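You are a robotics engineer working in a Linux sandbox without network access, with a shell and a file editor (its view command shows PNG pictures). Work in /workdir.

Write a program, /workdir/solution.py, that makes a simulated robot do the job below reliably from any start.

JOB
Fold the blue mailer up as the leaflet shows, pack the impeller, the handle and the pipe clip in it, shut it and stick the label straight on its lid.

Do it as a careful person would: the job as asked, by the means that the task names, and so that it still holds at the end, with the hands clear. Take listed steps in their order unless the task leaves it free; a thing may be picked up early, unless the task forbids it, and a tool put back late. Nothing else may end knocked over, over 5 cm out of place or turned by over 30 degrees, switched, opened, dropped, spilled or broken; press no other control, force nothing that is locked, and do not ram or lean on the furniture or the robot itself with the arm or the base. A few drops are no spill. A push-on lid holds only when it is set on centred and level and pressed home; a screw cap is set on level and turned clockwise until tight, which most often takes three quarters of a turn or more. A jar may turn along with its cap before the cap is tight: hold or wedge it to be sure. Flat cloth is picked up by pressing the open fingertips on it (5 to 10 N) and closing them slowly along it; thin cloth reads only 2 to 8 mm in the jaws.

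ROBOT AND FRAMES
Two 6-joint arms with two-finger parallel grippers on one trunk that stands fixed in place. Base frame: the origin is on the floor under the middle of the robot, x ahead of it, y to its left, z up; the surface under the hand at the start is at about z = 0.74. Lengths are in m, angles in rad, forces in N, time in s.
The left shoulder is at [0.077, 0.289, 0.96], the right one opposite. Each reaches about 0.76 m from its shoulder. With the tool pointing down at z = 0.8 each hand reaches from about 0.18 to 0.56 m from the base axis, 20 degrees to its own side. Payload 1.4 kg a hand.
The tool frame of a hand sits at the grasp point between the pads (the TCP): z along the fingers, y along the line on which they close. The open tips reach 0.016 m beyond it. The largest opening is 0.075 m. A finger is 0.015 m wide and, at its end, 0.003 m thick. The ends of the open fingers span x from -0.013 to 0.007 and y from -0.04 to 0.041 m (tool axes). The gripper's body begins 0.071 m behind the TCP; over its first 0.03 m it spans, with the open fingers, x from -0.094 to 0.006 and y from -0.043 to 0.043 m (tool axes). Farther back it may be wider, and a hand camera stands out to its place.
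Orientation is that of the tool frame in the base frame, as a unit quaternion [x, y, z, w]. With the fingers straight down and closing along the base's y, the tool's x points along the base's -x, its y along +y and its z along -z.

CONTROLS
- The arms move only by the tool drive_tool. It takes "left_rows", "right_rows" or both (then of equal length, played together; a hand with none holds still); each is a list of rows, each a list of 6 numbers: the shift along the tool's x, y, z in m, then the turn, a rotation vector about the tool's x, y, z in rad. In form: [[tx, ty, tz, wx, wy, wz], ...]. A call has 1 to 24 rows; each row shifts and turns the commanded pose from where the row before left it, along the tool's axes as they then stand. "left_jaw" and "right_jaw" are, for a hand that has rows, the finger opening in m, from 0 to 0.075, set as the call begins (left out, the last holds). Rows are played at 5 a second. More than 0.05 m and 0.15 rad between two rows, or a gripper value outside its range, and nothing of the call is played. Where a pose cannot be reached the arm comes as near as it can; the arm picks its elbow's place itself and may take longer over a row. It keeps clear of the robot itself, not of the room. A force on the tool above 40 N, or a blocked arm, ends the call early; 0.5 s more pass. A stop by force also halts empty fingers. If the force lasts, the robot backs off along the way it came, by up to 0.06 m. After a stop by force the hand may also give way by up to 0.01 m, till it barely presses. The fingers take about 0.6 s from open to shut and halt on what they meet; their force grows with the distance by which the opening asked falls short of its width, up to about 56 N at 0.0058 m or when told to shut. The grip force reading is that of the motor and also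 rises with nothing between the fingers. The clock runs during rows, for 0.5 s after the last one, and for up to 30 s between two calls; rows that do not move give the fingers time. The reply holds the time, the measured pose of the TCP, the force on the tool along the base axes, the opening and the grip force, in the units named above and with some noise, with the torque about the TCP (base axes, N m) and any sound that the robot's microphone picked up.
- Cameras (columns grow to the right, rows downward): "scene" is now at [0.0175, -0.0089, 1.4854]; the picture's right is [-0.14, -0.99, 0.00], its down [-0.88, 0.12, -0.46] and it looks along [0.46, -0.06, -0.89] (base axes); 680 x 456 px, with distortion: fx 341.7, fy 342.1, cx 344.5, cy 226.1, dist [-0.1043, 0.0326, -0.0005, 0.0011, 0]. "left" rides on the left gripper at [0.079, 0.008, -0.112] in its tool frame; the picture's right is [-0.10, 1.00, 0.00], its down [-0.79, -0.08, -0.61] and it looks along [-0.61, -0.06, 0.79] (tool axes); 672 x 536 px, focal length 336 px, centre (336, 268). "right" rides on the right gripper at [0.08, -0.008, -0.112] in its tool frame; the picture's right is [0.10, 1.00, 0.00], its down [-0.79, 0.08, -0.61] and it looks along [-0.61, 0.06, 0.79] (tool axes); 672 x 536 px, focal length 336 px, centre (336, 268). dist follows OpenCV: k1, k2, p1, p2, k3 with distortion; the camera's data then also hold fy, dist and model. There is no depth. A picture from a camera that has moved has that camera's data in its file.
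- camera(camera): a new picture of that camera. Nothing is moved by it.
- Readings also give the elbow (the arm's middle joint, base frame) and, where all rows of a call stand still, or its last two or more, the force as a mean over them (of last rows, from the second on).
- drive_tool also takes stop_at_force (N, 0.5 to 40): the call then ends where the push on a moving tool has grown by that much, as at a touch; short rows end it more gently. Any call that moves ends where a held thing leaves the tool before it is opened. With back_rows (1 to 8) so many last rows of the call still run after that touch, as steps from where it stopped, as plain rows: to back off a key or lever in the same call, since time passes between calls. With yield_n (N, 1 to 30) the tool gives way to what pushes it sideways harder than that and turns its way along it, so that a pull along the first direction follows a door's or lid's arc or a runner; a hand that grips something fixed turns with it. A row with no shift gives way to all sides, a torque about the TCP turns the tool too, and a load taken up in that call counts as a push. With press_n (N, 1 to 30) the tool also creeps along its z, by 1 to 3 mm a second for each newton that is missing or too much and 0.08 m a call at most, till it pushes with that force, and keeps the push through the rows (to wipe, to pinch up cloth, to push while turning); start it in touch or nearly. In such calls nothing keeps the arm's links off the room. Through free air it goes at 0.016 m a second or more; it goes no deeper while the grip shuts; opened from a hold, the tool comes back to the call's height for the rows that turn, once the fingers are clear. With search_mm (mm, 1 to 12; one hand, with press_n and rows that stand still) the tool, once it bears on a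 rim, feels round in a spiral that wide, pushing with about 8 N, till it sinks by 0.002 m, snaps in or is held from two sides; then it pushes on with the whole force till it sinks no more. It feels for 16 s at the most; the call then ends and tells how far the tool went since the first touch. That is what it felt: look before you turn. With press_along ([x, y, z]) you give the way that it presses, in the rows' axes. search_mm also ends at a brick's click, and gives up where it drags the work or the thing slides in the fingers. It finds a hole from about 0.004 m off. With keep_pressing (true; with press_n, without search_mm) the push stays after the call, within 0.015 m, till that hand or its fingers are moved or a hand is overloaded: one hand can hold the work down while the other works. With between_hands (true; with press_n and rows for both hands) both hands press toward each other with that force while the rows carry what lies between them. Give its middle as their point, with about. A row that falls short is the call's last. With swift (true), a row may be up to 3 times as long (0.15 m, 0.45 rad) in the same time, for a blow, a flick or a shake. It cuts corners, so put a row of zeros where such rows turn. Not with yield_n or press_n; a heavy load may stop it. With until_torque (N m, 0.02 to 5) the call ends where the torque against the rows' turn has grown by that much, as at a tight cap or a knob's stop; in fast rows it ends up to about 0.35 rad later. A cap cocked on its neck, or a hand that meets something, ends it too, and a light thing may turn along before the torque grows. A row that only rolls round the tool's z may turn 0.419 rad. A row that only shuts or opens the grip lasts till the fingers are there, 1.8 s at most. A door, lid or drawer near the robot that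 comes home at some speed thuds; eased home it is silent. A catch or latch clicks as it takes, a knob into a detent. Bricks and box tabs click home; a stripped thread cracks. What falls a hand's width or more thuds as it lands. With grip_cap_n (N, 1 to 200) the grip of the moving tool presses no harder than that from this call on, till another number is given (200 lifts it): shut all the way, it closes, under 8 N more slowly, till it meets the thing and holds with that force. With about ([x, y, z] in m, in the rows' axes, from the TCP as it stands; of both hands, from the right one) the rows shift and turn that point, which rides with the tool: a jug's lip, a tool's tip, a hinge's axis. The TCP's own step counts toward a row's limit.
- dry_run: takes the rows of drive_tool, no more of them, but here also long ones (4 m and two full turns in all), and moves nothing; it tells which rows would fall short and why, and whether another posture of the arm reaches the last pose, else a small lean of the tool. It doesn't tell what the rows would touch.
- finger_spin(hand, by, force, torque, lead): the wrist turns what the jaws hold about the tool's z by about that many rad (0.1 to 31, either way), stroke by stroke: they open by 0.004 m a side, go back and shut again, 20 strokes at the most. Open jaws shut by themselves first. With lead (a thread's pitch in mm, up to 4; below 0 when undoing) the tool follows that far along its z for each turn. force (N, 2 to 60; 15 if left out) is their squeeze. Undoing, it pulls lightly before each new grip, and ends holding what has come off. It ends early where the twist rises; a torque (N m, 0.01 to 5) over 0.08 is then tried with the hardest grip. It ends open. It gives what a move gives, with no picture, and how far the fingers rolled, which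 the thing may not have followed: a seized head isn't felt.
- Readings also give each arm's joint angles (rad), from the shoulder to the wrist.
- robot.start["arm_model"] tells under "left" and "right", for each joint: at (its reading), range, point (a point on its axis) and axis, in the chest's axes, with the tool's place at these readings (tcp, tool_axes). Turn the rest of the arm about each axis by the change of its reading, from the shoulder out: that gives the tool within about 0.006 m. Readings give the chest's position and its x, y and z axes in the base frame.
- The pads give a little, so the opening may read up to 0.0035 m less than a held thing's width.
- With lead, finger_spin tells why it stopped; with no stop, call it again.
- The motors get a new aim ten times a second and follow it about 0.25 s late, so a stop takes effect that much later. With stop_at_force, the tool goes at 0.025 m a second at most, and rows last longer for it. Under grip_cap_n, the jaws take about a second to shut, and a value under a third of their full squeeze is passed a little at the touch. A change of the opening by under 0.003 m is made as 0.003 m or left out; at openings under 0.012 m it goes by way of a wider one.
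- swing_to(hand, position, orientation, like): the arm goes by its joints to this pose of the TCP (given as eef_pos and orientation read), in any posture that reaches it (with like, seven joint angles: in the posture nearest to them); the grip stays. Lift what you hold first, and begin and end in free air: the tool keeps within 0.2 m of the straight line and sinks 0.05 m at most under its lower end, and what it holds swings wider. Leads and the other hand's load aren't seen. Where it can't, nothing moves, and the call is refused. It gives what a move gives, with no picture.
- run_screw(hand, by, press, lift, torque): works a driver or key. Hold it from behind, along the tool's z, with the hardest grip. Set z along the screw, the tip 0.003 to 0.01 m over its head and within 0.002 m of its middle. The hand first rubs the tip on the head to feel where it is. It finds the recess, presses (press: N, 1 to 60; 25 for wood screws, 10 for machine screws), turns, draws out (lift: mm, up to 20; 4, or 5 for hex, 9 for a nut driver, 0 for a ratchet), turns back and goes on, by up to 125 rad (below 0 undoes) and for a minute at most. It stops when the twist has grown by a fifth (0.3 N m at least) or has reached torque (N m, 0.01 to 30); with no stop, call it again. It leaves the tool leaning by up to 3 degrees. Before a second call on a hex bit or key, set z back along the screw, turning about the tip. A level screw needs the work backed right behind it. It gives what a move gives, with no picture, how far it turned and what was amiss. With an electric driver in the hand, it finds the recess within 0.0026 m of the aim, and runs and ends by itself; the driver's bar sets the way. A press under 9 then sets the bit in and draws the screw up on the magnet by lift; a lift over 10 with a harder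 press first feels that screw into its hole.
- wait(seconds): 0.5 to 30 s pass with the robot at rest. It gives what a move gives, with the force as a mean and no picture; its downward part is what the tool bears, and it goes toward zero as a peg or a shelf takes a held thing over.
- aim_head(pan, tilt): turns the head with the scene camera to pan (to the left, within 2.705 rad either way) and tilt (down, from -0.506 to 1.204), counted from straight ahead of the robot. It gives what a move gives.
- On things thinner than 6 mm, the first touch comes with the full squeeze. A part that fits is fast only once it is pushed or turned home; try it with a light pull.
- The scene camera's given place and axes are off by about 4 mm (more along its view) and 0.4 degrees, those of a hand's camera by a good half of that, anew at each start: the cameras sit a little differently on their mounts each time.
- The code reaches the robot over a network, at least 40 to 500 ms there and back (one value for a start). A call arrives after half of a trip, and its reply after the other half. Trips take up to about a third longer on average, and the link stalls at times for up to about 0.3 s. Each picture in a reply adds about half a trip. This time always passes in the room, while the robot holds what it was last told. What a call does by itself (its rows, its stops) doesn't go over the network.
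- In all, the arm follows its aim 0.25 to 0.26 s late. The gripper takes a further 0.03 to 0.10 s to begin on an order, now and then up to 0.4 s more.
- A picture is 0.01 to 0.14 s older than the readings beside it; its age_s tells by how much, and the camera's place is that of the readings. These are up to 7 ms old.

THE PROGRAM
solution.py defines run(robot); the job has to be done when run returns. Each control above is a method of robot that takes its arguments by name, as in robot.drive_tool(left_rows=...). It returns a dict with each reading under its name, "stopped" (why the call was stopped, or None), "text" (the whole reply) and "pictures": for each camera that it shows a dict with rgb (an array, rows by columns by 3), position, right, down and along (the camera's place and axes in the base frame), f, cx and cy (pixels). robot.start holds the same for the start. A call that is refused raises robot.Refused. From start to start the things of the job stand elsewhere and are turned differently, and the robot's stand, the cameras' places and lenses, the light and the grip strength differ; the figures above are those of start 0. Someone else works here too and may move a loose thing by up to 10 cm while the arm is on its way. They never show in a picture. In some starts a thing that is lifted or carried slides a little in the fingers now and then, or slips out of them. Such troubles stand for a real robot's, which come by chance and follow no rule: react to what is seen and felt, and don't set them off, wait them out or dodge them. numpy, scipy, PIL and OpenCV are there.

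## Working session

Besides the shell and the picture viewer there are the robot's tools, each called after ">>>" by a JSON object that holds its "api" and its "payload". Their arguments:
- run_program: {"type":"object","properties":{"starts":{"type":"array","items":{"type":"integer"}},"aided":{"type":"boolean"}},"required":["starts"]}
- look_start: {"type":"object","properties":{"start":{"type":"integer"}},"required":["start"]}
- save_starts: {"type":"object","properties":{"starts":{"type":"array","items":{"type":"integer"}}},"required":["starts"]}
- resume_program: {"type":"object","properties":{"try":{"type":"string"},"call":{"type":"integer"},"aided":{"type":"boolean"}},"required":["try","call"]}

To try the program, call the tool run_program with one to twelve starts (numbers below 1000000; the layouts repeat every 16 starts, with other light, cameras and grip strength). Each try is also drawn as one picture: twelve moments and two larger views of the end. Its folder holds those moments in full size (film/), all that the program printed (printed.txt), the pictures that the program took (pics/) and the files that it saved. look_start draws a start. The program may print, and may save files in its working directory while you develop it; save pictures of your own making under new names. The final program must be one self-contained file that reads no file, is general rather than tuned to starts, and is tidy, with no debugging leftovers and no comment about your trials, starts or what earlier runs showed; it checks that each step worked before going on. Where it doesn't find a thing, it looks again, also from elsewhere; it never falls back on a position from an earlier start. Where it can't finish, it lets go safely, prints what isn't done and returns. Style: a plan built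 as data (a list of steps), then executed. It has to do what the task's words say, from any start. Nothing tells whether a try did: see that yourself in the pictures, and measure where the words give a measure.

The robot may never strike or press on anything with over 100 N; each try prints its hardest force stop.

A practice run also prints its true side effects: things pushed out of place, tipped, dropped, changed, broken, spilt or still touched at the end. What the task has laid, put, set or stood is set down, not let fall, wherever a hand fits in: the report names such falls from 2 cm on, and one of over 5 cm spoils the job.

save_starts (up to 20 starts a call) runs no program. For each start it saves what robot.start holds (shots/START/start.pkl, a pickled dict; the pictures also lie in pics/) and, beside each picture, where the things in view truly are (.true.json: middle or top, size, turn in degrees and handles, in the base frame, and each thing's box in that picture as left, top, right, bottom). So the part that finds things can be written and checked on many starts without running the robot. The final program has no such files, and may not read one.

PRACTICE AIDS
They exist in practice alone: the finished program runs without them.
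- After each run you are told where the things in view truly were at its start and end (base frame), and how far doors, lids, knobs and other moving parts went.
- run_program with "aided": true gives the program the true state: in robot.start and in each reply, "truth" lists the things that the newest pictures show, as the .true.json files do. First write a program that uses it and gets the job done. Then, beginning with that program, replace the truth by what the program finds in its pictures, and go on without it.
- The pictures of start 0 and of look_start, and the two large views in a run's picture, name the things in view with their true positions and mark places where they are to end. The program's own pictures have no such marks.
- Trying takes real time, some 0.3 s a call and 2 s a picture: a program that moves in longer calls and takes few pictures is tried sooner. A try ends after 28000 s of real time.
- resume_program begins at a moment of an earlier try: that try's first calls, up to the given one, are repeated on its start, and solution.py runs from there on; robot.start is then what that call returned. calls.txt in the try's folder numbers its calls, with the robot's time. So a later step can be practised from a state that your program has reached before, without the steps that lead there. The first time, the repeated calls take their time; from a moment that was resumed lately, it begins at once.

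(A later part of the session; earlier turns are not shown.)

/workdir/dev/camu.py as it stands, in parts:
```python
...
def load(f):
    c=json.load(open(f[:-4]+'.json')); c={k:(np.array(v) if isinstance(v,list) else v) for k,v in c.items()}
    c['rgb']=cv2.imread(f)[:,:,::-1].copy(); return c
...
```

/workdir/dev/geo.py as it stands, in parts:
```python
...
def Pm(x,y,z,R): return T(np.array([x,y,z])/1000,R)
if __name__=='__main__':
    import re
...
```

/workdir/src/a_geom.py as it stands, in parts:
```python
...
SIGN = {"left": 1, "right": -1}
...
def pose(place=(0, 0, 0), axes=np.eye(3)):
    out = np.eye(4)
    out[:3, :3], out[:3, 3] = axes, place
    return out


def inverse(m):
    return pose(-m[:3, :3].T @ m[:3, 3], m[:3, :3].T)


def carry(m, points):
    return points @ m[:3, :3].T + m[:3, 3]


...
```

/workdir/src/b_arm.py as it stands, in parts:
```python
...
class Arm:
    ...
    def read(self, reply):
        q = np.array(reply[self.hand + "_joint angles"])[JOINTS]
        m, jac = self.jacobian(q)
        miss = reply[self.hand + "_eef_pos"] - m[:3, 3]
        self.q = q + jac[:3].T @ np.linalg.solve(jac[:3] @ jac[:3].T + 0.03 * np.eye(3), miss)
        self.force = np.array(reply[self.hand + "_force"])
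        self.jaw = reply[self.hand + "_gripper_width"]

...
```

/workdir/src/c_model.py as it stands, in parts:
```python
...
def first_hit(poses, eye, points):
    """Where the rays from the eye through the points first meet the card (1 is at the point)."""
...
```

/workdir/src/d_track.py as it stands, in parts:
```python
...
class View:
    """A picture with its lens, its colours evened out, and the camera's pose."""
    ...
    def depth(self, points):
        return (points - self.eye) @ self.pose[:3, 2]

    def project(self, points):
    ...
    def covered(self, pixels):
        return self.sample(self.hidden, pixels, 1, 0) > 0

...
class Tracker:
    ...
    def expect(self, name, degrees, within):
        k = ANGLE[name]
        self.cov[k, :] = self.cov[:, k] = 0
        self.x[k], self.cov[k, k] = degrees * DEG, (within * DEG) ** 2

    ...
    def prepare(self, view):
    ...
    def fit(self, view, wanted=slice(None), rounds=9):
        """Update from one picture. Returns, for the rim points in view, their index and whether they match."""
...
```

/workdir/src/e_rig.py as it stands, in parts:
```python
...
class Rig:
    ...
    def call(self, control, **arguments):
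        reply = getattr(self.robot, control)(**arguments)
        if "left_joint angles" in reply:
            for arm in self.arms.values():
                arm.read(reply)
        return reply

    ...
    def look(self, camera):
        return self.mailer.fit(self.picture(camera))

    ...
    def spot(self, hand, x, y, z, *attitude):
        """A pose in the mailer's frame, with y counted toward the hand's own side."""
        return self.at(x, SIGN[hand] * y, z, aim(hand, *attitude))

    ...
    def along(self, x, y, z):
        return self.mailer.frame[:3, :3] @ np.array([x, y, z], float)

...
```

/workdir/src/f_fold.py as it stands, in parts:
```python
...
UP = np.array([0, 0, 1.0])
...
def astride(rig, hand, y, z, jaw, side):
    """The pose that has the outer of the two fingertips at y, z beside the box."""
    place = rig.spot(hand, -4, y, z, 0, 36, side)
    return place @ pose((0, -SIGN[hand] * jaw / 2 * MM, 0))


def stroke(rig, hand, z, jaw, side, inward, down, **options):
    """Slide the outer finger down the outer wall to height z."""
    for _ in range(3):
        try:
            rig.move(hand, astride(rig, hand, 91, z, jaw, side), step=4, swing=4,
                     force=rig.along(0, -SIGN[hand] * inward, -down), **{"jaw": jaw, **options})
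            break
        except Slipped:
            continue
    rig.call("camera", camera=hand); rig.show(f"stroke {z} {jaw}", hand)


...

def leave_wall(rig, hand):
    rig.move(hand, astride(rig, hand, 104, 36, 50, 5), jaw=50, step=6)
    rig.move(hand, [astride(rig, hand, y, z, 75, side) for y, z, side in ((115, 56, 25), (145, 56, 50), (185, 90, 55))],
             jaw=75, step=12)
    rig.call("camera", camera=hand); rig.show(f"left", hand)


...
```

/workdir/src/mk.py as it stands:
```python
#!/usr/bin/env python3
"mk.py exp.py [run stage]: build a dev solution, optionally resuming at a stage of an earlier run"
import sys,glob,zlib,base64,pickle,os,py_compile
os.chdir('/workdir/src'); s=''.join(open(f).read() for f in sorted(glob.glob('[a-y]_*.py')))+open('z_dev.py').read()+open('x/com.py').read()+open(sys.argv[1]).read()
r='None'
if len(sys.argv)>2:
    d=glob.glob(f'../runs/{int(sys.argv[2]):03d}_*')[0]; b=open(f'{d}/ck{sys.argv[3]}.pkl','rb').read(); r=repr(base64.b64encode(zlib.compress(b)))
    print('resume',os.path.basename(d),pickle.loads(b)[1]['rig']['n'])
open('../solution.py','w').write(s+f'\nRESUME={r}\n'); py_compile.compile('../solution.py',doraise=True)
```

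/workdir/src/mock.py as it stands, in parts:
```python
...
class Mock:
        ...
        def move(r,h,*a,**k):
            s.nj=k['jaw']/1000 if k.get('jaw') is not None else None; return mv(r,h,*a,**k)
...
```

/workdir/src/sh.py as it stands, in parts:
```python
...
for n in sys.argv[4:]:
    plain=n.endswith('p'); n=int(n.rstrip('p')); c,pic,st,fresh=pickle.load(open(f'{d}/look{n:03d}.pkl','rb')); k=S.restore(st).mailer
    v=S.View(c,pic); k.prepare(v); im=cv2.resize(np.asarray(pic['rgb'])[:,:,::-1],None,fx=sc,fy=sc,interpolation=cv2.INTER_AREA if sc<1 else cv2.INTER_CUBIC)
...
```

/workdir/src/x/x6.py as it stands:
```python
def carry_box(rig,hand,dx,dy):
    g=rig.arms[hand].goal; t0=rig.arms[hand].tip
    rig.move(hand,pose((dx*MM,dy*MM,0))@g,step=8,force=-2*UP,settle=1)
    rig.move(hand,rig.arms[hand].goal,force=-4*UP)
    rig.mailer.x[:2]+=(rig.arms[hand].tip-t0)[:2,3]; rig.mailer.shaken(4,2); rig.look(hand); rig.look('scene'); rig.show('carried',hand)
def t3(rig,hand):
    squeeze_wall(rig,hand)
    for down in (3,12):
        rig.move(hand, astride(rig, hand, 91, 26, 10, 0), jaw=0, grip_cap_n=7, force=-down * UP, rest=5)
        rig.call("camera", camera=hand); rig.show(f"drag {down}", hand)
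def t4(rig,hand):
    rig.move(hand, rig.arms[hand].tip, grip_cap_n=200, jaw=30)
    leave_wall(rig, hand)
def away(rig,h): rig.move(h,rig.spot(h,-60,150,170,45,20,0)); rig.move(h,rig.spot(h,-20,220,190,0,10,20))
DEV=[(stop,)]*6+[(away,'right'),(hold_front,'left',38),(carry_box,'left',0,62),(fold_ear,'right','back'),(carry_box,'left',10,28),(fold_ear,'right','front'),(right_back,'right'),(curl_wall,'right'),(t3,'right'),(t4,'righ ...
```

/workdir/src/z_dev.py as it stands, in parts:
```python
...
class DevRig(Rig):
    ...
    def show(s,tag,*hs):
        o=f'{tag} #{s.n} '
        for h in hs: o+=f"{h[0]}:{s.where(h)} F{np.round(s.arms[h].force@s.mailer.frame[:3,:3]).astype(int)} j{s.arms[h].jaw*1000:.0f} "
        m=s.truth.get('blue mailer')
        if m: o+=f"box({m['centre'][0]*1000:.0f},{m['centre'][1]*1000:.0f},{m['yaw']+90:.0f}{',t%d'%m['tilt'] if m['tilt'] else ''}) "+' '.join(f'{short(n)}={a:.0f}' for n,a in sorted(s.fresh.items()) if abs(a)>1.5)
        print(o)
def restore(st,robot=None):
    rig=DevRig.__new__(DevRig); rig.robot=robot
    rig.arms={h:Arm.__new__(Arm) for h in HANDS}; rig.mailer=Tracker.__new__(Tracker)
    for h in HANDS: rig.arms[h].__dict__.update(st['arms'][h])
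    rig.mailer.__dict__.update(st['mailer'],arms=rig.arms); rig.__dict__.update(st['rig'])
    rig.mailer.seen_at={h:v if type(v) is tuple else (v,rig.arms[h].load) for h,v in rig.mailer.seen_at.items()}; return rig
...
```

```bash
cd /workdir/src; python3 - <<'E'
s=open('f_fold.py').read()
a=s.index('def stroke'); b=s.index('def leave_wall')
s=s[:a]+'''def wipe_wall(rig, hand, stations):
    """With the outer finger backing the outer wall, wipe the inner wall down and against it."""
    shift, arm = np.zeros(3), rig.arms[hand]
    for z, jaw, side, inward in stations:
        target = astride(rig, hand, 91, z, jaw, side)
        try:
            rig.move(hand, pose(shift) @ target, step=4, swing=4, force=rig.along(0, -SIGN[hand] * inward, -inward), jaw=jaw)
        except Slipped:
            continue
        miss = (target - arm.tip)[:3, 3]
        shift += 0.6 * (miss - rig.along(0, 1, 0) * (miss @ rig.along(0, 1, 0)))
        rig.call("camera", camera=hand); rig.show(f"stroke {z} {jaw} {shift*1e3}", hand)


'''+s[b:]
open('f_fold.py','w').write(s)
s=open('x/x6.py').read()
a=s.index('def t3'); b=s.index('def t4')
s=s[:a]+'''def t3(rig,hand):
    wipe_wall(rig,hand,((57, 48, 26, 4), (56, 38, 14, 4), (50, 32, 2, 4), (40, 32, 0, 3.5), (28, 30, 0, 3), (17, 30, 0, 2.5), (14, 30, 0, 2)))
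def t3b(rig,hand):
    for jaw in (22,16):
        rig.move(hand, rig.arms[hand].tip, jaw=jaw, grip_cap_n=6, force=rig.along(0, -SIGN[hand], 1), rest=4)
        rig.call("camera", camera=hand); rig.show(f"close {jaw}", hand)
    for down in (-1,6,14):
        rig.move(hand, rig.arms[hand].tip, jaw=0, grip_cap_n=6, force=-down * UP, rest=5)
        rig.call("camera", camera=hand); rig.show(f"drag {down}", hand)
'''+s[b:]
s=s.replace("(t3,'right'),","(t3,'right'),(t3b,'right'),")
open('x/x6.py','w').write(s)
E
./mk.py x/x6.py 53 14 && python3 mock.py 11
```

```text
resume 053_start11 214
== 14 t3 right @214
== 15 t3b right @228 r:right front ear -2@228-236(-4,-76,14) r:cross -20@230-236(-4,-76,14)
== 16 t4 right @238 r:cross -20@238-238(-4,-76,14)
== 17 stop @242
```

>>> {"api": "resume_program", "payload": {"try": "053_start11", "call": 214, "aided": true}}

```text
start 11: the program ran to its end; ended at 474 s after 27 calls; force stops 0; side effects: wp mailer front is still touched; picture: runs/054_start11/film.png
truly, at the start (base frame, m): blue mailer middle [0.256, 0.042, 0.741], turned -98.0 degrees; impeller middle [0.341, 0.363, 0.748], turned -130.0 degrees; blue mailer inside top [0.26, 0.042, 0.743], turned -98.0 degrees; handle middle [0.527, 0.298, 0.748], turned 97.0 degrees; pipe clip middle [0.423, 0.427, 0.748], turned 170.0 degrees; label middle [0.232, -0.3, 0.815], turned -119.0 degrees; label feeder middle [0.264, -0.319, 0.777], turned -119.0 degrees; blue mailer right lid wing middle [0.419, -0.084, 0.741], turned to 0.0 degrees (shut 90.0, open 0.0); blue mailer right inner wall middle [0.228, -0.152, 0.741], turned to 0.0 degrees (shut 90.0, open 0.0); blue mailer right back ear middle [0.329, -0.079, 0.741], turned to 0.0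 degrees (shut 90.0, open 0.0); blue mailer right wall top middle [0.234, -0.116, 0.741], turned to 0.0 degrees (shut 90.0, open 0.0); blue mailer right outer wall middle [0.239, -0.079, 0.741], turned to -0.0 degrees (shut 90.0, open 0.0); blue mailer lid middle [0.434, 0.017, 0.741], turned to -0.0 degrees (shut 90.0, open 0.0); blue mailer tuck flap middle [0.518, 0.006, 0.741], turned to -0.0 degrees (shut 90.0, open 0.0); blue mailer back wall middle [0.346, 0.03, 0.741], turned to -0.0 degrees (shut 90.0, open 0.0); blue mailer left inner wall middle [0.283, 0.237, 0.741], turned to 0.0 degrees (shut 90.0, open 0.0)
truly, at the end (base frame, m): blue mailer middle [0.408, 0.104, 0.742], turned -95.0 degrees; impeller middle [0.341, 0.363, 0.748], turned -130.0 degrees; blue mailer inside top [0.412, 0.104, 0.744], turned -95.0 degrees; pipe clip middle [0.423, 0.427, 0.748], turned 170.0 degrees; label middle [0.232, -0.3, 0.815], turned -119.0 degrees; blue mailer front wall middle [0.351, 0.11, 0.776], turned to 89.4 degrees (shut 90.0, open 0.0); blue mailer left front ear middle [0.362, 0.219, 0.774], turned to 0.0 degrees (shut 90.0, open 0.0); blue mailer right wall top middle [0.396, -0.026, 0.799], turned to 54.0 degrees (shut 90.0, open 0.0); blue mailer right inner wall middle [0.399, 0.004, 0.819], turned to 45.6 degrees (shut 90.0, open 0.0); blue mailer left outer wall middle [0.42, 0.226, 0.742], turned to 0.6 degrees (shut 90.0, open 0.0); blue mailer right lid wing middle [0.464, -0.003, 0.866], turned to 1.4 degrees (shut 90.0, open 0.0); blue mailer right outer wall middle [0.398, -0.006, 0.77], turned to 50.0 degrees (shut 90.0, open 0.0); blue mailer back wall middle [0.468, 0.099, 0.776], turned to 84.0 degrees (shut 90.0, open 0.0); blue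 mailer left wall top middle [0.423, 0.263, 0.742], turned to 1.2 degrees (shut 90.0, open 0.0); blue mailer left back ear middle [0.48, 0.208, 0.774], turned to -5.3 degrees (shut 90.0, open 0.0); blue mailer right back ear middle [0.435, 0.013, 0.778], turned to 82.1 degrees (shut 90.0, open 0.0)
truly, parts that move: blue mailer right lid wing turns from 90 (shut) to 0 (open) degrees: 0 at the start, 0 to 8.2 on the way, 1.4 at the end; blue mailer right inner wall turns from 90 (shut) to 0 (open) degrees: 0 at the start, 0 to 78.6 on the way, 45.6 at the end; blue mailer right back ear turns from 90 (shut) to 0 (open) degrees: 0 at the start, 0 to 90.1 on the way, 82.1 at the end; blue mailer right wall top turns from 90 (shut) to 0 (open) degrees: 0 at the start, 0 to 92.7 on the way, 54 at the end; blue mailer right outer wall turns from 90 (shut) to 0 (open) degrees: -0 at the start, -0 to 90.4 on the way, 50 at the end; blue mailer lid turns from 90 (shut) to 0 (open) degrees: -0 at the start, -0 to 4.7 on the way, 4.5 at the end; blue mailer tuck flap turns from 90 (shut) to 0 (open) degrees: -0 at the start, -0 to -0 on the way, -0 at the end; blue mailer back wall turns from 90 (shut) to 0 (open) degrees: -0 at the start, -0 to 92.5 on the way, 84 at the end
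== 14 t3 right @214 t=438.4
stroke 57 48 [ 1.5 -0.2 -3.3] #216 r:[ -6.5 -59.6  73. ] F[-1 -5  3] j48 box(408,105,-5) back=82 front=90 rbe=90 rfe=90 ri=14 ro=90 rt=67
stroke 56 38 [ 2.7 -0.3 -5.8] #218 r:[ -5.9 -61.   64.9] F[-2 -6  5] j39 box(408,106,-5) back=82 front=90 rbe=90 rfe=90 ri=31 ro=90 rt=75
  !! 219 stopped in row 6 (right hand): the held thing left the tool; the commanded pose is now the measured one ['stopped in row 6 (right hand): the held thing left the tool; the commanded pose is now the measured one']
stroke 40 32 [ 1.3 -0.1 -7.3] #221 r:[ -1.7 -62.8  42.5] F[ 0 -6  4] j32 box(408,106,-5) back=84 front=90 rbe=90 rfe=90 ri=56 ro=90 rt=89
stroke 28 30 [-1.1  0.1 -7.8] #223 r:[ -0.1 -63.8  28.8] F[ 1 -1  5] j29 box(408,106,-5) back=84 front=90 lid=4 rbe=90 rfe=90 ri=66 ro=90 rt=91
stroke 17 30 [-2.6  0.3 -8.9] #225 r:[ -1.4 -63.7  18.8] F[ 1 -2  4] j29 box(408,106,-5) back=84 front=90 rbe=90 rfe=90 ri=68 ro=90 rt=92
stroke 14 30 [-3.7  0.4 -8.9] #227 r:[ -2.2 -63.8  14.1] F[ 0 -1  3] j29 box(408,106,-5) back=85 front=90 rbe=90 rfe=90 ri=69 ro=90 rt=93
== 15 t3b right @227 t=454.2
close 22 #229 r:[ -0.2 -65.2  16.6] F[2 1 0] j26 box(409,107,-5) back=84 front=90 rbe=90 rfe=90 ri=76 ro=90 rt=89
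close 16 #231 r:[ -0.2 -65.6  16.9] F[ 3  2 -2] j25 box(409,107,-5) back=84 front=90 rbe=89 rfe=90 ri=77 ro=89 rt=88
drag -1 #233 r:[ -0.4 -66.   16.9] F[ 3  3 -1] j25 box(409,107,-5) back=84 front=90 rbe=89 rfe=90 ri=77 ro=89 rt=88
drag 6 #235 r:[ -2.2 -66.5  15.8] F[3 4 3] j24 box(409,107,-5,t1) back=84 front=90 rbe=89 rfe=90 ri=78 ro=89 rt=87
drag 14 #237 r:[ -5.3 -66.4  13.1] F[ 5  4 10] j24 box(408,107,-5,t1) back=84 front=90 rbe=89 rfe=90 ri=79 ro=89 rt=87
== 16 t4 right @237 t=465.7
left #241 r:[  -5.9 -162.7  123.6] F[ 1  2 -2] j75 box(408,104,-5,t1) back=84 front=89 lbe=-5 rfe=89 ri=46 ro=50 rt=54
== 17 stop @241 t=473.8
```

```bash
cd /workdir/src; python3 - <<'E'
s=open('x/x6.py').read()
a=s.index('def t3b'); b=s.index('def t4')
s=s[:a]+'''def t3b(rig,hand):
    for cap in (10,15,22,32):
        try: rig.move(hand, rig.arms[hand].tip, jaw=0, grip_cap_n=cap, force=rig.along(0, -SIGN[hand], 1), rest=6)
        except Slipped: pass
        rig.call("camera", camera=hand); rig.show(f"close {cap}", hand)
        if rig.arms[hand].jaw<0.012: break
    for down in (6,14):
        try: rig.move(hand, rig.arms[hand].tip, jaw=0, grip_cap_n=8, force=-down * UP, rest=5)
        except Slipped: pass
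        rig.call("camera", camera=hand); rig.show(f"drag {down}", hand)
'''+s[b:]
open('x/x6.py','w').write(s)
E
./mk.py x/x6.py 54 15 && python3 mock.py 11
```

```text
resume 054_start11 227
== 15 t3b right @227 r:right front ear -3@227-231(-2,-64,14) r:cross -20@227-231(-2,-64,14)
== 16 t4 right @233 r:right front ear -2@233-233(-2,-64,14) r:right back ear 2@233-233(-2,-64,14) r:cross -20@233-233(-2,-64,14)
== 17 stop @237
```

>>> {"api": "resume_program", "payload": {"try": "054_start11", "call": 227, "aided": true}}

```text
start 11: the program ran to its end; ended at 478 s after 16 calls; force stops 0; side effects: wp mailer front is still touched; picture: runs/055_start11/film.png
truly, at the start (base frame, m): blue mailer middle [0.256, 0.042, 0.741], turned -98.0 degrees; impeller middle [0.341, 0.363, 0.748], turned -130.0 degrees; blue mailer inside top [0.26, 0.042, 0.743], turned -98.0 degrees; handle middle [0.527, 0.298, 0.748], turned 97.0 degrees; pipe clip middle [0.423, 0.427, 0.748], turned 170.0 degrees; label middle [0.232, -0.3, 0.815], turned -119.0 degrees; label feeder middle [0.264, -0.319, 0.777], turned -119.0 degrees; blue mailer right lid wing middle [0.419, -0.084, 0.741], turned to 0.0 degrees (shut 90.0, open 0.0); blue mailer right inner wall middle [0.228, -0.152, 0.741], turned to 0.0 degrees (shut 90.0, open 0.0); blue mailer right back ear middle [0.329, -0.079, 0.741], turned to 0.0 degrees (shut 90.0, open 0.0); blue mailer right wall top middle [0.234, -0.116, 0.741], turned to 0.0 degrees (shut 90.0, open 0.0); blue mailer right outer wall middle [0.239, -0.079, 0.741], turned to -0.0 degrees (shut 90.0, open 0.0); blue mailer lid middle [0.434, 0.017, 0.741], turned to -0.0 degrees (shut 90.0, open 0.0); blue mailer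 tuck flap middle [0.518, 0.006, 0.741], turned to -0.0 degrees (shut 90.0, open 0.0); blue mailer back wall middle [0.346, 0.03, 0.741], turned to -0.0 degrees (shut 90.0, open 0.0); blue mailer left inner wall middle [0.283, 0.237, 0.741], turned to 0.0 degrees (shut 90.0, open 0.0)
truly, at the end (base frame, m): blue mailer middle [0.409, 0.106, 0.742], turned -95.0 degrees; impeller middle [0.341, 0.363, 0.748], turned -130.0 degrees; blue mailer inside top [0.413, 0.105, 0.743], turned -95.0 degrees; pipe clip middle [0.423, 0.427, 0.748], turned 170.0 degrees; label middle [0.232, -0.3, 0.815], turned -119.0 degrees; blue mailer front wall middle [0.353, 0.111, 0.775], turned to 89.2 degrees (shut 90.0, open 0.0); blue mailer left front ear middle [0.363, 0.221, 0.774], turned to 0.0 degrees (shut 90.0, open 0.0); blue mailer left outer wall middle [0.421, 0.228, 0.742], turned to 0.5 degrees (shut 90.0, open 0.0); blue mailer right wall top middle [0.401, 0.021, 0.811], turned to 69.5 degrees (shut 90.0, open 0.0); blue mailer right lid wing middle [0.463, -0.002, 0.864], turned to 1.4 degrees (shut 90.0, open 0.0); blue mailer back wall middle [0.469, 0.1, 0.776], turned to 84.6 degrees (shut 90.0, open 0.0); blue mailer right outer wall middle [0.401, 0.018, 0.776], turned to 89.9 degrees (shut 90.0, open 0.0); blue mailer right front ear middle [0.37, 0.024, 0.775], turned to 89.5 degrees (shut 90.0, open 0.0); blue mailer left wall top middle [0.425, 0.265, 0.742], turned to 1.2 degrees (shut 90.0, open 0.0); blue mailer right inner wall middle [0.402, 0.025, 0.779], turned to 109.0 degrees (shut 90.0, open 0.0); blue mailer left back ear middle [0.481, 0.209, 0.774], turned to -5.3 degrees (shut 90.0, open 0.0)
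truly, parts that move: blue mailer right lid wing turns from 90 (shut) to 0 (open) degrees: 0 at the start, 0 to 1.5 on the way, 1.4 at the end; blue mailer right inner wall turns from 90 (shut) to 0 (open) degrees: 0 at the start, 0 to 109.2 on the way, 109 at the end; blue mailer right back ear turns from 90 (shut) to 0 (open) degrees: 0 at the start, 0 to 90.1 on the way, 89.5 at the end; blue mailer right wall top turns from 90 (shut) to 0 (open) degrees: 0 at the start, 0 to 92.7 on the way, 69.5 at the end; blue mailer right outer wall turns from 90 (shut) to 0 (open) degrees: -0 at the start, -0 to 90.4 on the way, 89.9 at the end; blue mailer lid turns from 90 (shut) to 0 (open) degrees: -0 at the start, -0 to 4.5 on the way, 4.5 at the end; blue mailer tuck flap turns from 90 (shut) to 0 (open) degrees: -0 at the start, -0 to -0 on the way, -0 at the end; blue mailer back wall turns from 90 (shut) to 0 (open) degrees: -0 at the start, -0 to 84.6 on the way, 84.6 at the end
== 15 t3b right @227 t=454.2
close 10 #229 r:[ -0.4 -64.9  16.4] F[ 3  2 -2] j27 box(408,106,-5) back=85 front=90 rbe=90 rfe=90 ri=72 ro=90 rt=91
close 15 #231 r:[  0.4 -66.3  16.6] F[ 2  2 -2] j25 box(409,107,-5) back=85 front=90 rbe=90 rfe=90 ri=78 ro=90 rt=87
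close 22 #233 r:[  0.9 -70.2  18. ] F[1 0 0] j15 box(410,108,-5,t1) back=85 front=90 rbe=90 rfe=90 ri=108 ro=90 rt=69
close 32 #235 r:[  1.7 -73.4  18.4] F[ 2  3 -2] j9 box(410,108,-5,t1) back=85 front=90 rbe=90 rfe=90 ri=109 ro=90 rt=71
drag 6 #237 r:[  0.4 -75.   16.3] F[3 4 3] j9 box(410,107,-6,t1) back=85 front=90 rbe=90 rfe=90 ri=109 ro=90 rt=71
drag 14 #239 r:[ -3.6 -74.4  13.3] F[ 4  5 11] j10 box(409,107,-6,t1) back=85 front=90 rbe=90 rfe=90 ri=108 ro=90 rt=72
== 16 t4 right @239 t=469.4
left #243 r:[  -6.5 -163.4  120.8] F[ 2  2 -3] j75 box(409,106,-5) back=85 front=89 lbe=-5 rfe=90 ri=109 ro=90 rt=70
== 17 stop @243 t=477.6
```

```bash
cd /workdir/runs/055_start11; tail -18 calls.txt | cut -c1-150; ls pics film; python3 - <<'E'
import pickle
k,st=pickle.load(open(f'ck17.pkl','rb'))
for name,t in st['rig']['truth'].items():
    if 'right' in name and 'wall' in name or name=='blue mailer' or 'inside' in name: print(t)
E
```

```text
226 454.2 s drive_tool
227 454.4 s camera
228 456.7 s drive_tool
229 456.9 s camera
230 459.3 s drive_tool
231 459.5 s camera
232 461.9 s drive_tool
233 462.2 s camera
234 464.5 s drive_tool
235 464.8 s camera
236 467.0 s drive_tool
237 467.3 s camera
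238 469.4 s drive_tool
239 469.7 s camera
240 471.4 s drive_tool
241 473.6 s drive_tool
242 477.6 s drive_tool
243 477.9 s camera
film:
00_436s.png
01_436s.png
02_436s.png
03_459s.png
04_459s.png
05_459s.png
06_459s.png
07_459s.png
08_459s.png
09_478s.png
10_478s.png
11_478s.png

pics:
278_right.json
278_right.png
280_right.json
280_right.png
283_right.json
283_right.png
285_right.json
285_right.png
287_right.json
287_right.png
289_right.json
289_right.png
291_right.json
291_right.png
295_right.json
295_right.png
{'name': 'blue mailer', 'centre': [0.409, 0.106, 0.742], 'size': [0.176, 0.113, 0.003], 'yaw': -95.0, 'tilt': 0, 'foot_top_z': [0.74, 0.743]}
{'name': 'blue mailer inside', 'top': [0.413, 0.105, 0.743], 'size': [0.132, 0.086], 'yaw': -95.0}
{'name': 'blue mailer right inner wall', 'centre': [0.402, 0.025, 0.779], 'handles': [[0.402, 0.026, 0.753]], 'moves': 'turns', 'axis': [-1.0, 0.1, 0.0], 'pivot': [0.402, 0.024, 0.812], 'now': 109.0, 'shut_open': [90.0, 0.0]}
{'name': 'blue mailer right wall top', 'centre': [0.401, 0.021, 0.811], 'moves': 'turns', 'axis': [-1.0, 0.1, 0.0], 'pivot': [0.401, 0.018, 0.81], 'now': 69.5, 'shut_open': [90.0, 0.0]}
{'name': 'blue mailer right outer wall', 'centre': [0.401, 0.018, 0.776], 'moves': 'turns', 'axis': [-1.0, 0.1, 0.0], 'pivot': [0.401, 0.018, 0.742], 'now': 89.9, 'shut_open': [90.0, 0.0]}
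```

View /workdir/runs/055_start11/film.png

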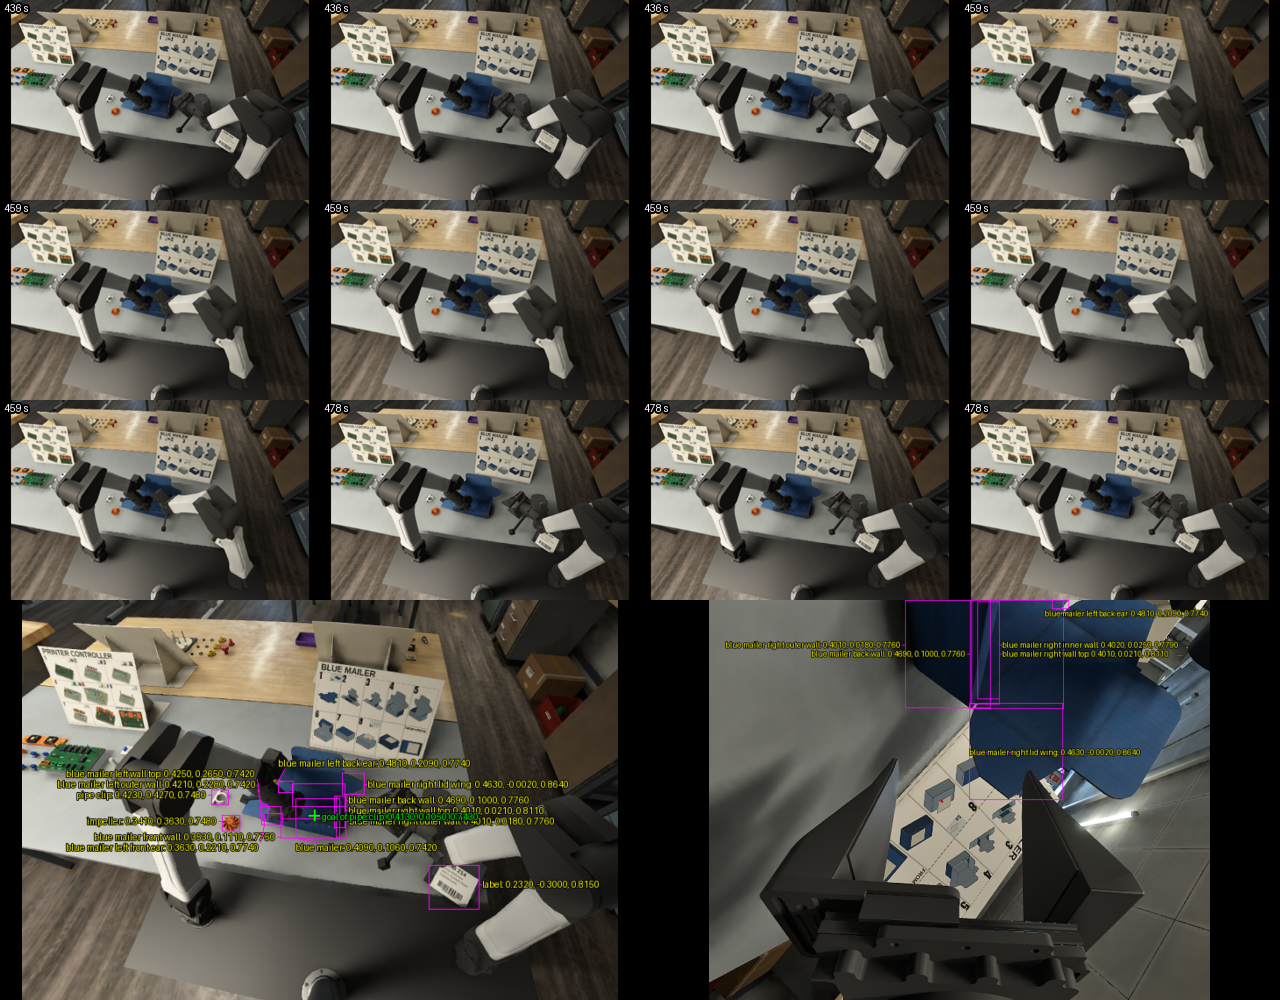

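```bash
cd /workdir/src; python3 - <<'E'
s=open('x/x6.py').read()
s=s.replace("def away","""def t5(rig,hand):
    for n,a in (('right outer',90),('right top',70),('right inner',109),('back',85),('right front ear',90),('right back ear',90)): rig.mailer.expect(n,a,2)
    P=lambda z: rig.spot(hand,0,83,z,60,15,10)
    rig.move(hand,[P(150),P(105)],jaw=0,settle=1); rig.look(hand)
    rig.move(hand,P(78),settle=2)
    for f in (4,10,16,22):
        rig.move(hand,P(72),force=-f*UP)
        rig.call("camera", camera=hand); rig.show(f"press {f}", hand)
    print(rig.call('wait',seconds=1.0)['text'])
    rig.move(hand,P(72),force=-2*UP); rig.move(hand,P(120))
    rig.call("camera", camera=hand); rig.show(f"off", hand)
    rig.move(hand,rig.spot(hand,0,170,170,0,10,20))
    g=rig.arms['left'].goal
    rig.move('left',g,jaw=30,rest=3); rig.move('left',g@pose((0,0,-0.06)))
    rig.move('left',rig.spot('left',0,-20,90,90,10,0),jaw=60)
    rig.call("camera", camera='left'); rig.show(f"free", hand)
def away""").replace("(t4,'right'),","(t4,'right'),(t5,'right'),")
open('x/x6.py','w').write(s)
E
./mk.py x/x6.py 55 17 && python3 mock.py 11
```

```text
resume 055_start11 243
== 17 t5 right @243 r:tuck -1@243-258(-0,-83,96) r:cross -20@243-258(0,-83,105) r:lid 0@245-256(0,-83,72) r:right wing -1@245-255(0,-83,78) r:Ltuck -4@245-255(0,-83,72)
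== 18 stop @263
```

```bash
cd /workdir/src; sed -i 's/0,83,z,60,15,10/0,83,z,90,20,-15/' x/x6.py; ./mk.py x/x6.py 55 17 && python3 mock.py 11
```

```text
resume 055_start11 243
== 17 t5 right @243 r:cross -20@246-255(0,-83,72)
== 18 stop @263
```

>>> {"api": "resume_program", "payload": {"try": "055_start11", "call": 243, "aided": true}}

```text
start 11: the program ran to its end; ended at 511 s after 22 calls; force stops 0; side effects: none; picture: runs/056_start11/film.png
truly, at the start (base frame, m): blue mailer middle [0.256, 0.042, 0.741], turned -98.0 degrees; impeller middle [0.341, 0.363, 0.748], turned -130.0 degrees; blue mailer inside top [0.26, 0.042, 0.743], turned -98.0 degrees; handle middle [0.527, 0.298, 0.748], turned 97.0 degrees; pipe clip middle [0.423, 0.427, 0.748], turned 170.0 degrees; label middle [0.232, -0.3, 0.815], turned -119.0 degrees; label feeder middle [0.264, -0.319, 0.777], turned -119.0 degrees; blue mailer right lid wing middle [0.419, -0.084, 0.741], turned to 0.0 degrees (shut 90.0, open 0.0); blue mailer right inner wall middle [0.228, -0.152, 0.741], turned to 0.0 degrees (shut 90.0, open 0.0); blue mailer right back ear middle [0.329, -0.079, 0.741], turned to 0.0 degrees (shut 90.0, open 0.0); blue mailer right wall top middle [0.234, -0.116, 0.741], turned to 0.0 degrees (shut 90.0, open 0.0); blue mailer right outer wall middle [0.239, -0.079, 0.741], turned to -0.0 degrees (shut 90.0, open 0.0); blue mailer lid middle [0.434, 0.017, 0.741], turned to -0.0 degrees (shut 90.0, open 0.0); blue mailer tuck flap middle [0.518, 0.006, 0.741], turned to -0.0 degrees (shut 90.0, open 0.0); blue mailer back wall middle [0.346, 0.03, 0.741], turned to -0.0 degrees (shut 90.0, open 0.0); blue mailer left inner wall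 middle [0.283, 0.237, 0.741], turned to 0.0 degrees (shut 90.0, open 0.0)
truly, at the end (base frame, m): blue mailer middle [0.412, 0.105, 0.741], turned -96.0 degrees; impeller middle [0.341, 0.363, 0.748], turned -130.0 degrees; blue mailer inside top [0.416, 0.105, 0.743], turned -96.0 degrees; handle middle [0.527, 0.298, 0.748], turned 97.0 degrees; label middle [0.232, -0.3, 0.815], turned -119.0 degrees; blue mailer lid middle [0.476, 0.099, 0.864], turned to 3.9 degrees (shut 90.0, open 0.0); blue mailer right wall top middle [0.403, 0.021, 0.811], turned to 69.6 degrees (shut 90.0, open 0.0); blue mailer right inner wall middle [0.404, 0.025, 0.778], turned to 108.0 degrees (shut 90.0, open 0.0); blue mailer right lid wing middle [0.465, -0.003, 0.864], turned to 1.4 degrees (shut 90.0, open 0.0); blue mailer back wall middle [0.472, 0.099, 0.776], turned to 84.5 degrees (shut 90.0, open 0.0); blue mailer right outer wall middle [0.403, 0.018, 0.776], turned to 89.8 degrees (shut 90.0, open 0.0); blue mailer right back ear middle [0.438, 0.017, 0.776], turned to 89.5 degrees (shut 90.0, open 0.0); blue mailer front wall middle [0.351, 0.112, 0.775], turned to 81.9 degrees (shut 90.0, open 0.0); blue mailer right front ear middle [0.367, 0.025, 0.777], turned to 89.6 degrees (shut 90.0, open 0.0); blue mailer tuck flap middle [0.479, 0.099, 0.949], turned to -0.5 degrees (shut 90.0, open 0.0); blue mailer left lid wing middle [0.478, 0.2, 0.864], turned to 21.6 degrees (shut 90.0, open 0.0)
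truly, parts that move: blue mailer right lid wing turns from 90 (shut) to 0 (open) degrees: 0 at the start, 0 to 1.5 on the way, 1.4 at the end; blue mailer right inner wall turns from 90 (shut) to 0 (open) degrees: 0 at the start, 0 to 109.2 on the way, 108 at the end; blue mailer right back ear turns from 90 (shut) to 0 (open) degrees: 0 at the start, 0 to 90 on the way, 89.5 at the end; blue mailer right wall top turns from 90 (shut) to 0 (open) degrees: 0 at the start, 0 to 92.7 on the way, 69.6 at the end; blue mailer right outer wall turns from 90 (shut) to 0 (open) degrees: -0 at the start, -0 to 90.4 on the way, 89.8 at the end; blue mailer lid turns from 90 (shut) to 0 (open) degrees: -0 at the start, -0 to 4 on the way, 3.9 at the end; blue mailer tuck flap turns from 90 (shut) to 0 (open) degrees: -0 at the start, -0.5 to -0 on the way, -0.5 at the end; blue mailer back wall turns from 90 (shut) to 0 (open) degrees: -0 at the start, -0 to 84.6 on the way, 84.5 at the end
== 17 t5 right @243 t=477.6
  look246 right 112/151 d [ 2.8 -5.9 -1.7]
press 4 #250 r:[ -2.  -83.9  72.6] F[-1 -3  7] j0 box(410,106,-6) back=85 front=89 lid=4 rbe=90 ri=108 ro=90 rt=70
press 10 #252 r:[ -3.2 -83.8  71.3] F[-2 -1 13] j0 box(410,106,-6) back=85 front=89 lid=4 rbe=90 ri=108 ro=90 rt=70
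press 16 #254 r:[ -4.3 -85.5  69.3] F[-3 -4 20] j0 box(410,106,-6) back=85 front=89 lid=4 rbe=90 ri=108 ro=90 rt=70
press 22 #256 r:[ -6.2 -88.8  64.8] F[-2 -1 24] j0 box(410,106,-5) back=85 front=89 lid=4 rbe=90 ri=108 ro=90 rt=70
t: 497.1
left_eef_pos: [0.358, 0.1579, 0.7967]
left_orientation: [0.708, 0.625, -0.231, 0.233]
left_force: [0.1, 0.0, -0.2]
left_mean force: [0.15, 0.5, -0.19]
left_ft_torque: [-0.13, -0.03, -0.02]
left_gripper_width: 0.0023
left_grasp_force: 54.4
left_joint angles: [0.239, 0.382, 0.0, 2.21, 0.408, 0.915, -1.407]
left_elbow: [0.1751, 0.272, 1.2051]
right_eef_pos: [0.3891, 0.0221, 0.8231]
right_orientation: [-0.678, 0.703, 0.029, 0.212]
right_force: [-1.4, -2.3, 23.2]
right_mean force: [-1.79, -1.3, 23.51]
right_ft_torque: [0.17, -0.04, -0.02]
right_gripper_width: 0.0
right_grasp_force: 39.8
right_joint angles: [0.824, 0.6, 0.0, 1.714, 0.398, 1.538, -0.703]
right_elbow: [0.175, -0.1762, 1.1782]
chest position: [-0.0004, -0.0, 0.9599]
chest axes: [[1.0, 0.0, 0.0003], [0.0, 1.0, 0.0], [-0.0003, 0.0, 1.0]]
head pan, tilt: [0.159, 1.011]
off #260 r:[  2.4 -81.3 124.2] F[ 1  1 -2] j0 box(410,106,-5) back=85 front=89 lid=4 rbe=90 ri=108 ro=90 rt=70
free #265 r:[   1.3 -169.4  173. ] F[ 3  3 -1] j0 box(412,105,-6) back=84 front=82 lid=4 rbe=90 rfe=90 ri=108 ro=90 rt=70
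== 18 stop @265 t=511.0
```

```bash
cd /workdir/runs/056_start11; ls pics; python3 - <<'E'
import cv2,glob,numpy as np
f=sorted(glob.glob('pics/*left.png'))[-1]; g=sorted(glob.glob('pics/*right.png'))
a=cv2.imread(f)[::-1,::-1]; b=cv2.imread(g[3])[::-1,::-1]
im=np.hstack([a,b]); im=np.clip(im.astype(float)*1.5,0,255).astype(np.uint8)
cv2.imwrite('/tmp/m.png',cv2.resize(im,None,fx=1.2,fy=1.2,interpolation=cv2.INTER_CUBIC))
E
```

```text
296_right.json
296_right.png
300_right.json
300_right.png
304_right.json
304_right.png
306_right.json
306_right.png
308_right.json
308_right.png
310_right.json
310_right.png
314_right.json
314_right.png
320_left.json
320_left.png
```

View /tmp/m.png

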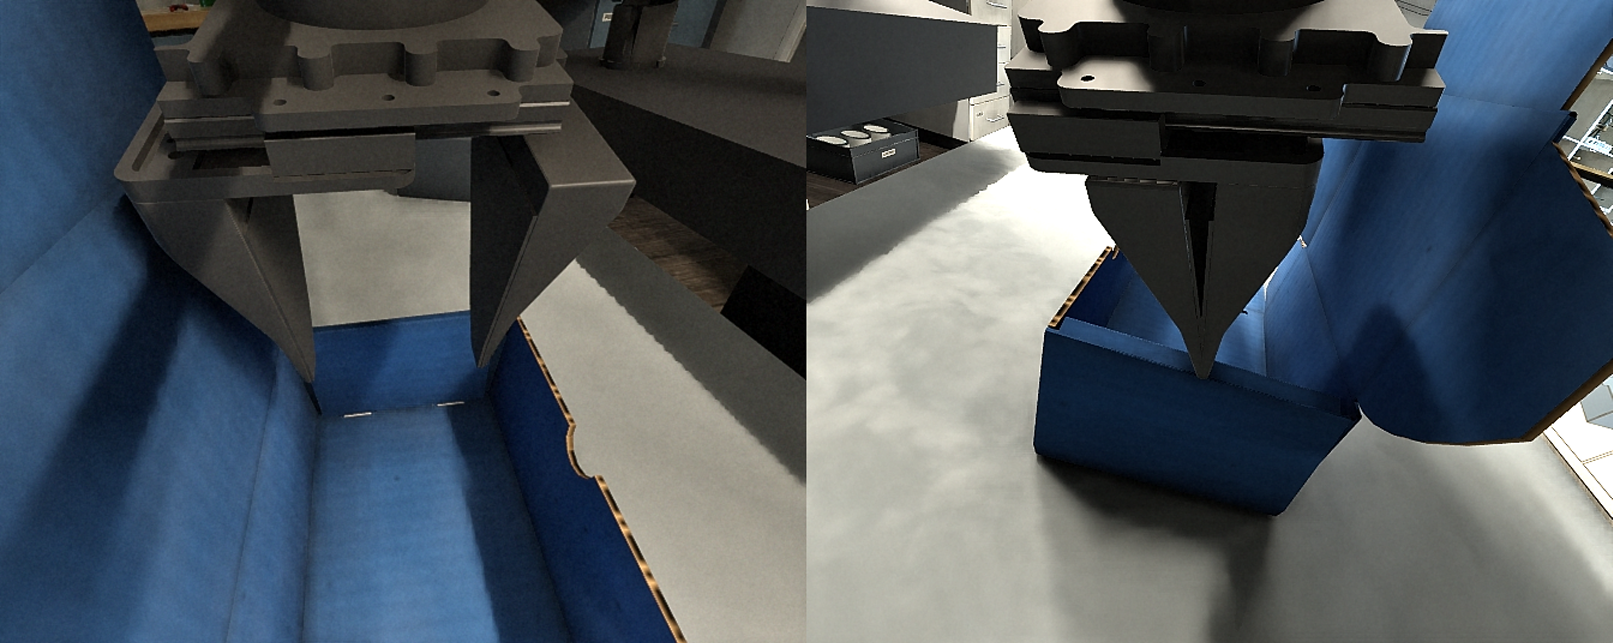

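```bash
cd /workdir/runs/056_start11; python3 - <<'E'
import cv2,glob,numpy as np
f=sorted(glob.glob('pics/*left.png'))[-1]
a=cv2.imread(f)[::-1,::-1][300:370,250:420]; a=np.clip(a.astype(float)*2.2,0,255).astype(np.uint8)
cv2.imwrite('/tmp/m.png',cv2.resize(a,None,fx=7,fy=7,interpolation=cv2.INTER_CUBIC))
E
```

```text
(no output)
```

View /tmp/m.png

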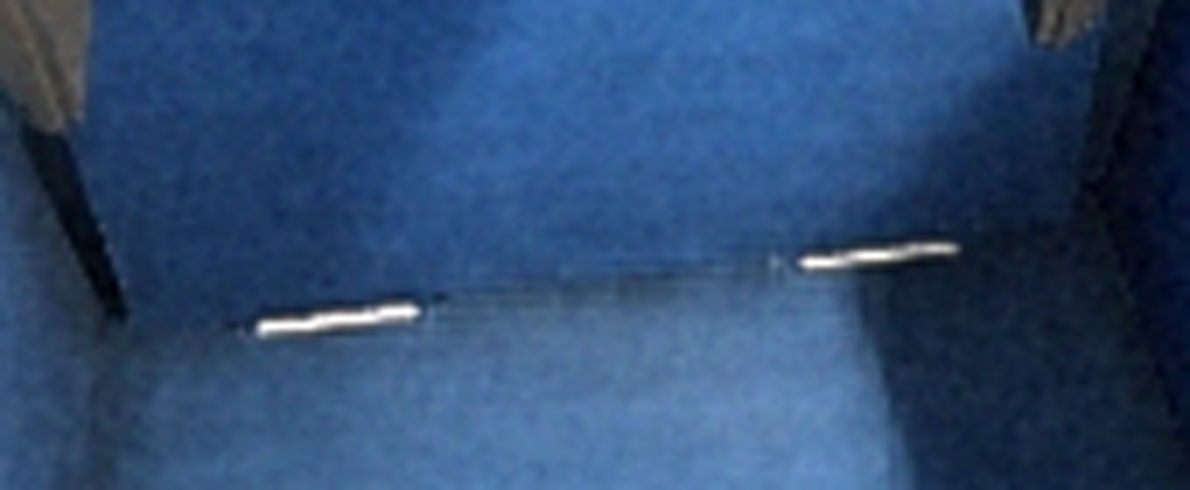

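```bash
cd /workdir; cat > src/rect.py <<'E'
#!/usr/bin/env python3
"rect.py run n x0 x1 y0 y1 z scale: rectify a look onto a plane of the mailer frame"
import sys,glob,pickle,cv2,numpy as np
sys.path.insert(0,'/workdir'); import solution as S
def rect(run,n,x0,x1,y0,y1,z,sc):
    d=glob.glob(f'/workdir/runs/{run:03d}_*')[0]; c,pic,st,fresh=pickle.load(open(f'{d}/look{n:03d}.pkl','rb')); k=S.restore(st).mailer
    v=S.View(c,pic); k.prepare(v); k.fit(v)
    X,Y=np.meshgrid(np.arange(x0,x1,1/sc),np.arange(y1,y0,-1/sc)); p=v.project(S.carry(k.frame,np.c_[X.ravel(),Y.ravel(),X.ravel()*0+z]/1000)).astype(np.float32)
    im=cv2.remap(np.asarray(pic['rgb'])[:,:,::-1],p[:,0].reshape(X.shape),p[:,1].reshape(X.shape),cv2.INTER_CUBIC); im=np.clip(im*1.7,0,255).astype(np.uint8)
    for y in range(int(y0),int(y1)):
        if y%5==0: cv2.line(im,(0,int((y1-y)*sc)),(12,int((y1-y)*sc)),(0,255,255),1); cv2.putText(im,str(y),(14,int((y1-y)*sc)+4),0,0.35,(0,255,255),1)
    for x in range(int(x0),int(x1)):
        if x%10==0: cv2.line(im,(int((x-x0)*sc),0),(int((x-x0)*sc),8),(0,255,255),1); cv2.putText(im,str(x),(int((x-x0)*sc),18),0,0.35,(0,255,255),1)
    cv2.putText(im,f'{run} {n} {c} eye{np.round(S.carry(S.inverse(k.frame),v.eye)*1e3)}',(60,34),0,0.4,(0,255,0),1); return im
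if __name__=='__main__':
    a=sys.argv; cv2.imwrite('/tmp/m.png',np.vstack([rect(*map(int,r.split(':')),*map(float,a[1:7])) for r in a[7:]]))
E
chmod +x src/rect.py; python3 - <<'E'
import sys,glob,pickle,numpy as np
sys.path.insert(0,'/workdir'); import solution as S
for f in sorted(glob.glob('/workdir/runs/0[345]*/look*.pkl')):
    c,pic,st,fr=pickle.load(open(f,'rb'))
    if c=='scene': continue
    k=S.restore(st).mailer; v=S.View(c,pic); k.prepare(v)
    for s in(1,-1):
        P=S.carry(k.frame,np.array([[29,s*81,3],[-29,s*81,3]])/1e3); p=v.project(P); e=S.carry(S.inverse(k.frame),v.eye)*1e3
        ok=(~v.covered(p))&(v.depth(P)>0.03)&(np.abs(S.first_hit(k.poses,v.eye,P)-1)<0.02); d=np.linalg.norm(P-v.eye,axis=1)
        if (ok&(d<0.2)).any(): print(f[14:17],f[-7:-4],c,s,ok,np.round(d*1e3),np.round(e))
E
```

```text
030 022 right -1 [ True  True] [206. 167.] [-126.  -87.  139.]
031 023 right -1 [False  True] [181. 150.] [ -89. -111.  137.]
035 085 right -1 [False  True] [180. 148.] [ -90. -109.  135.]
035 143 right -1 [ True  True] [160. 165.] [  12. -180.  128.]
035 151 left 1 [False  True] [220. 181.] [-135.  188.  104.]
038 057 right -1 [False  True] [181. 148.] [ -92. -111.  134.]
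038 117 right -1 [ True  True] [133. 141.] [  18. -158.  112.]
038 125 left 1 [False  True] [214. 176.] [-130.  150.  129.]
038 136 left 1 [ True  True] [233. 189.] [-161.  165.  109.]
038 140 left 1 [False  True] [213. 174.] [-131.  150.  125.]
038 152 left 1 [ True  True] [233. 189.] [-161.  167.  108.]
039 126 left 1 [False  True] [210. 171.] [-130.  123.  135.]
041 126 left 1 [False  True] [215. 177.] [-129.  154.  128.]
041 150 left 1 [False  True] [214. 176.] [-129.  154.  128.]
041 168 left 1 [False  True] [204. 167.] [-117.  155.  125.]
041 188 left 1 [False  True] [226. 185.] [-145.  154.  128.]
041 208 left 1 [False  True] [217. 178.] [-135.  150.  128.]
042 120 left 1 [ True  True] [235. 191.] [-162.  171.  105.]
043 120 left 1 [ True  True] [236. 192.] [-162.  172.  106.]
044 088 right -1 [ True  True] [217. 191.] [ -89. -199.  141.]
046 143 right -1 [False  True] [227. 193.] [-126. -194.  125.]
046 148 right -1 [ True  True] [145. 125.] [ -47. -161.   97.]
046 177 left 1 [ True  True] [174. 151.] [-65. 206.  80.]
047 174 left 1 [ True  True] [176. 148.] [-78. 195.  85.]
047 201 left 1 [ True False] [189. 184.] [-15. 255.  59.]
048 192 left 1 [ True False] [188. 183.] [-16. 255.  59.]
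052 150 left 1 [ True  True] [155. 136.] [-49. 175.  99.]
052 155 left 1 [ True  True] [157. 140.] [-45. 182.  98.]
052 172 right -1 [ True  True] [174. 146.] [ -78. -193.   82.]
053 177 left 1 [ True  True] [167. 146.] [-57. 189.  97.]
053 195 right -1 [ True False] [187. 182.] [ -16. -255.   54.]
```

```bash
cd /workdir/src; ./rect.py -62 62 -98 -68 3 9 30:22 35:85 38:117 46:148
```

```text
(no output)
```

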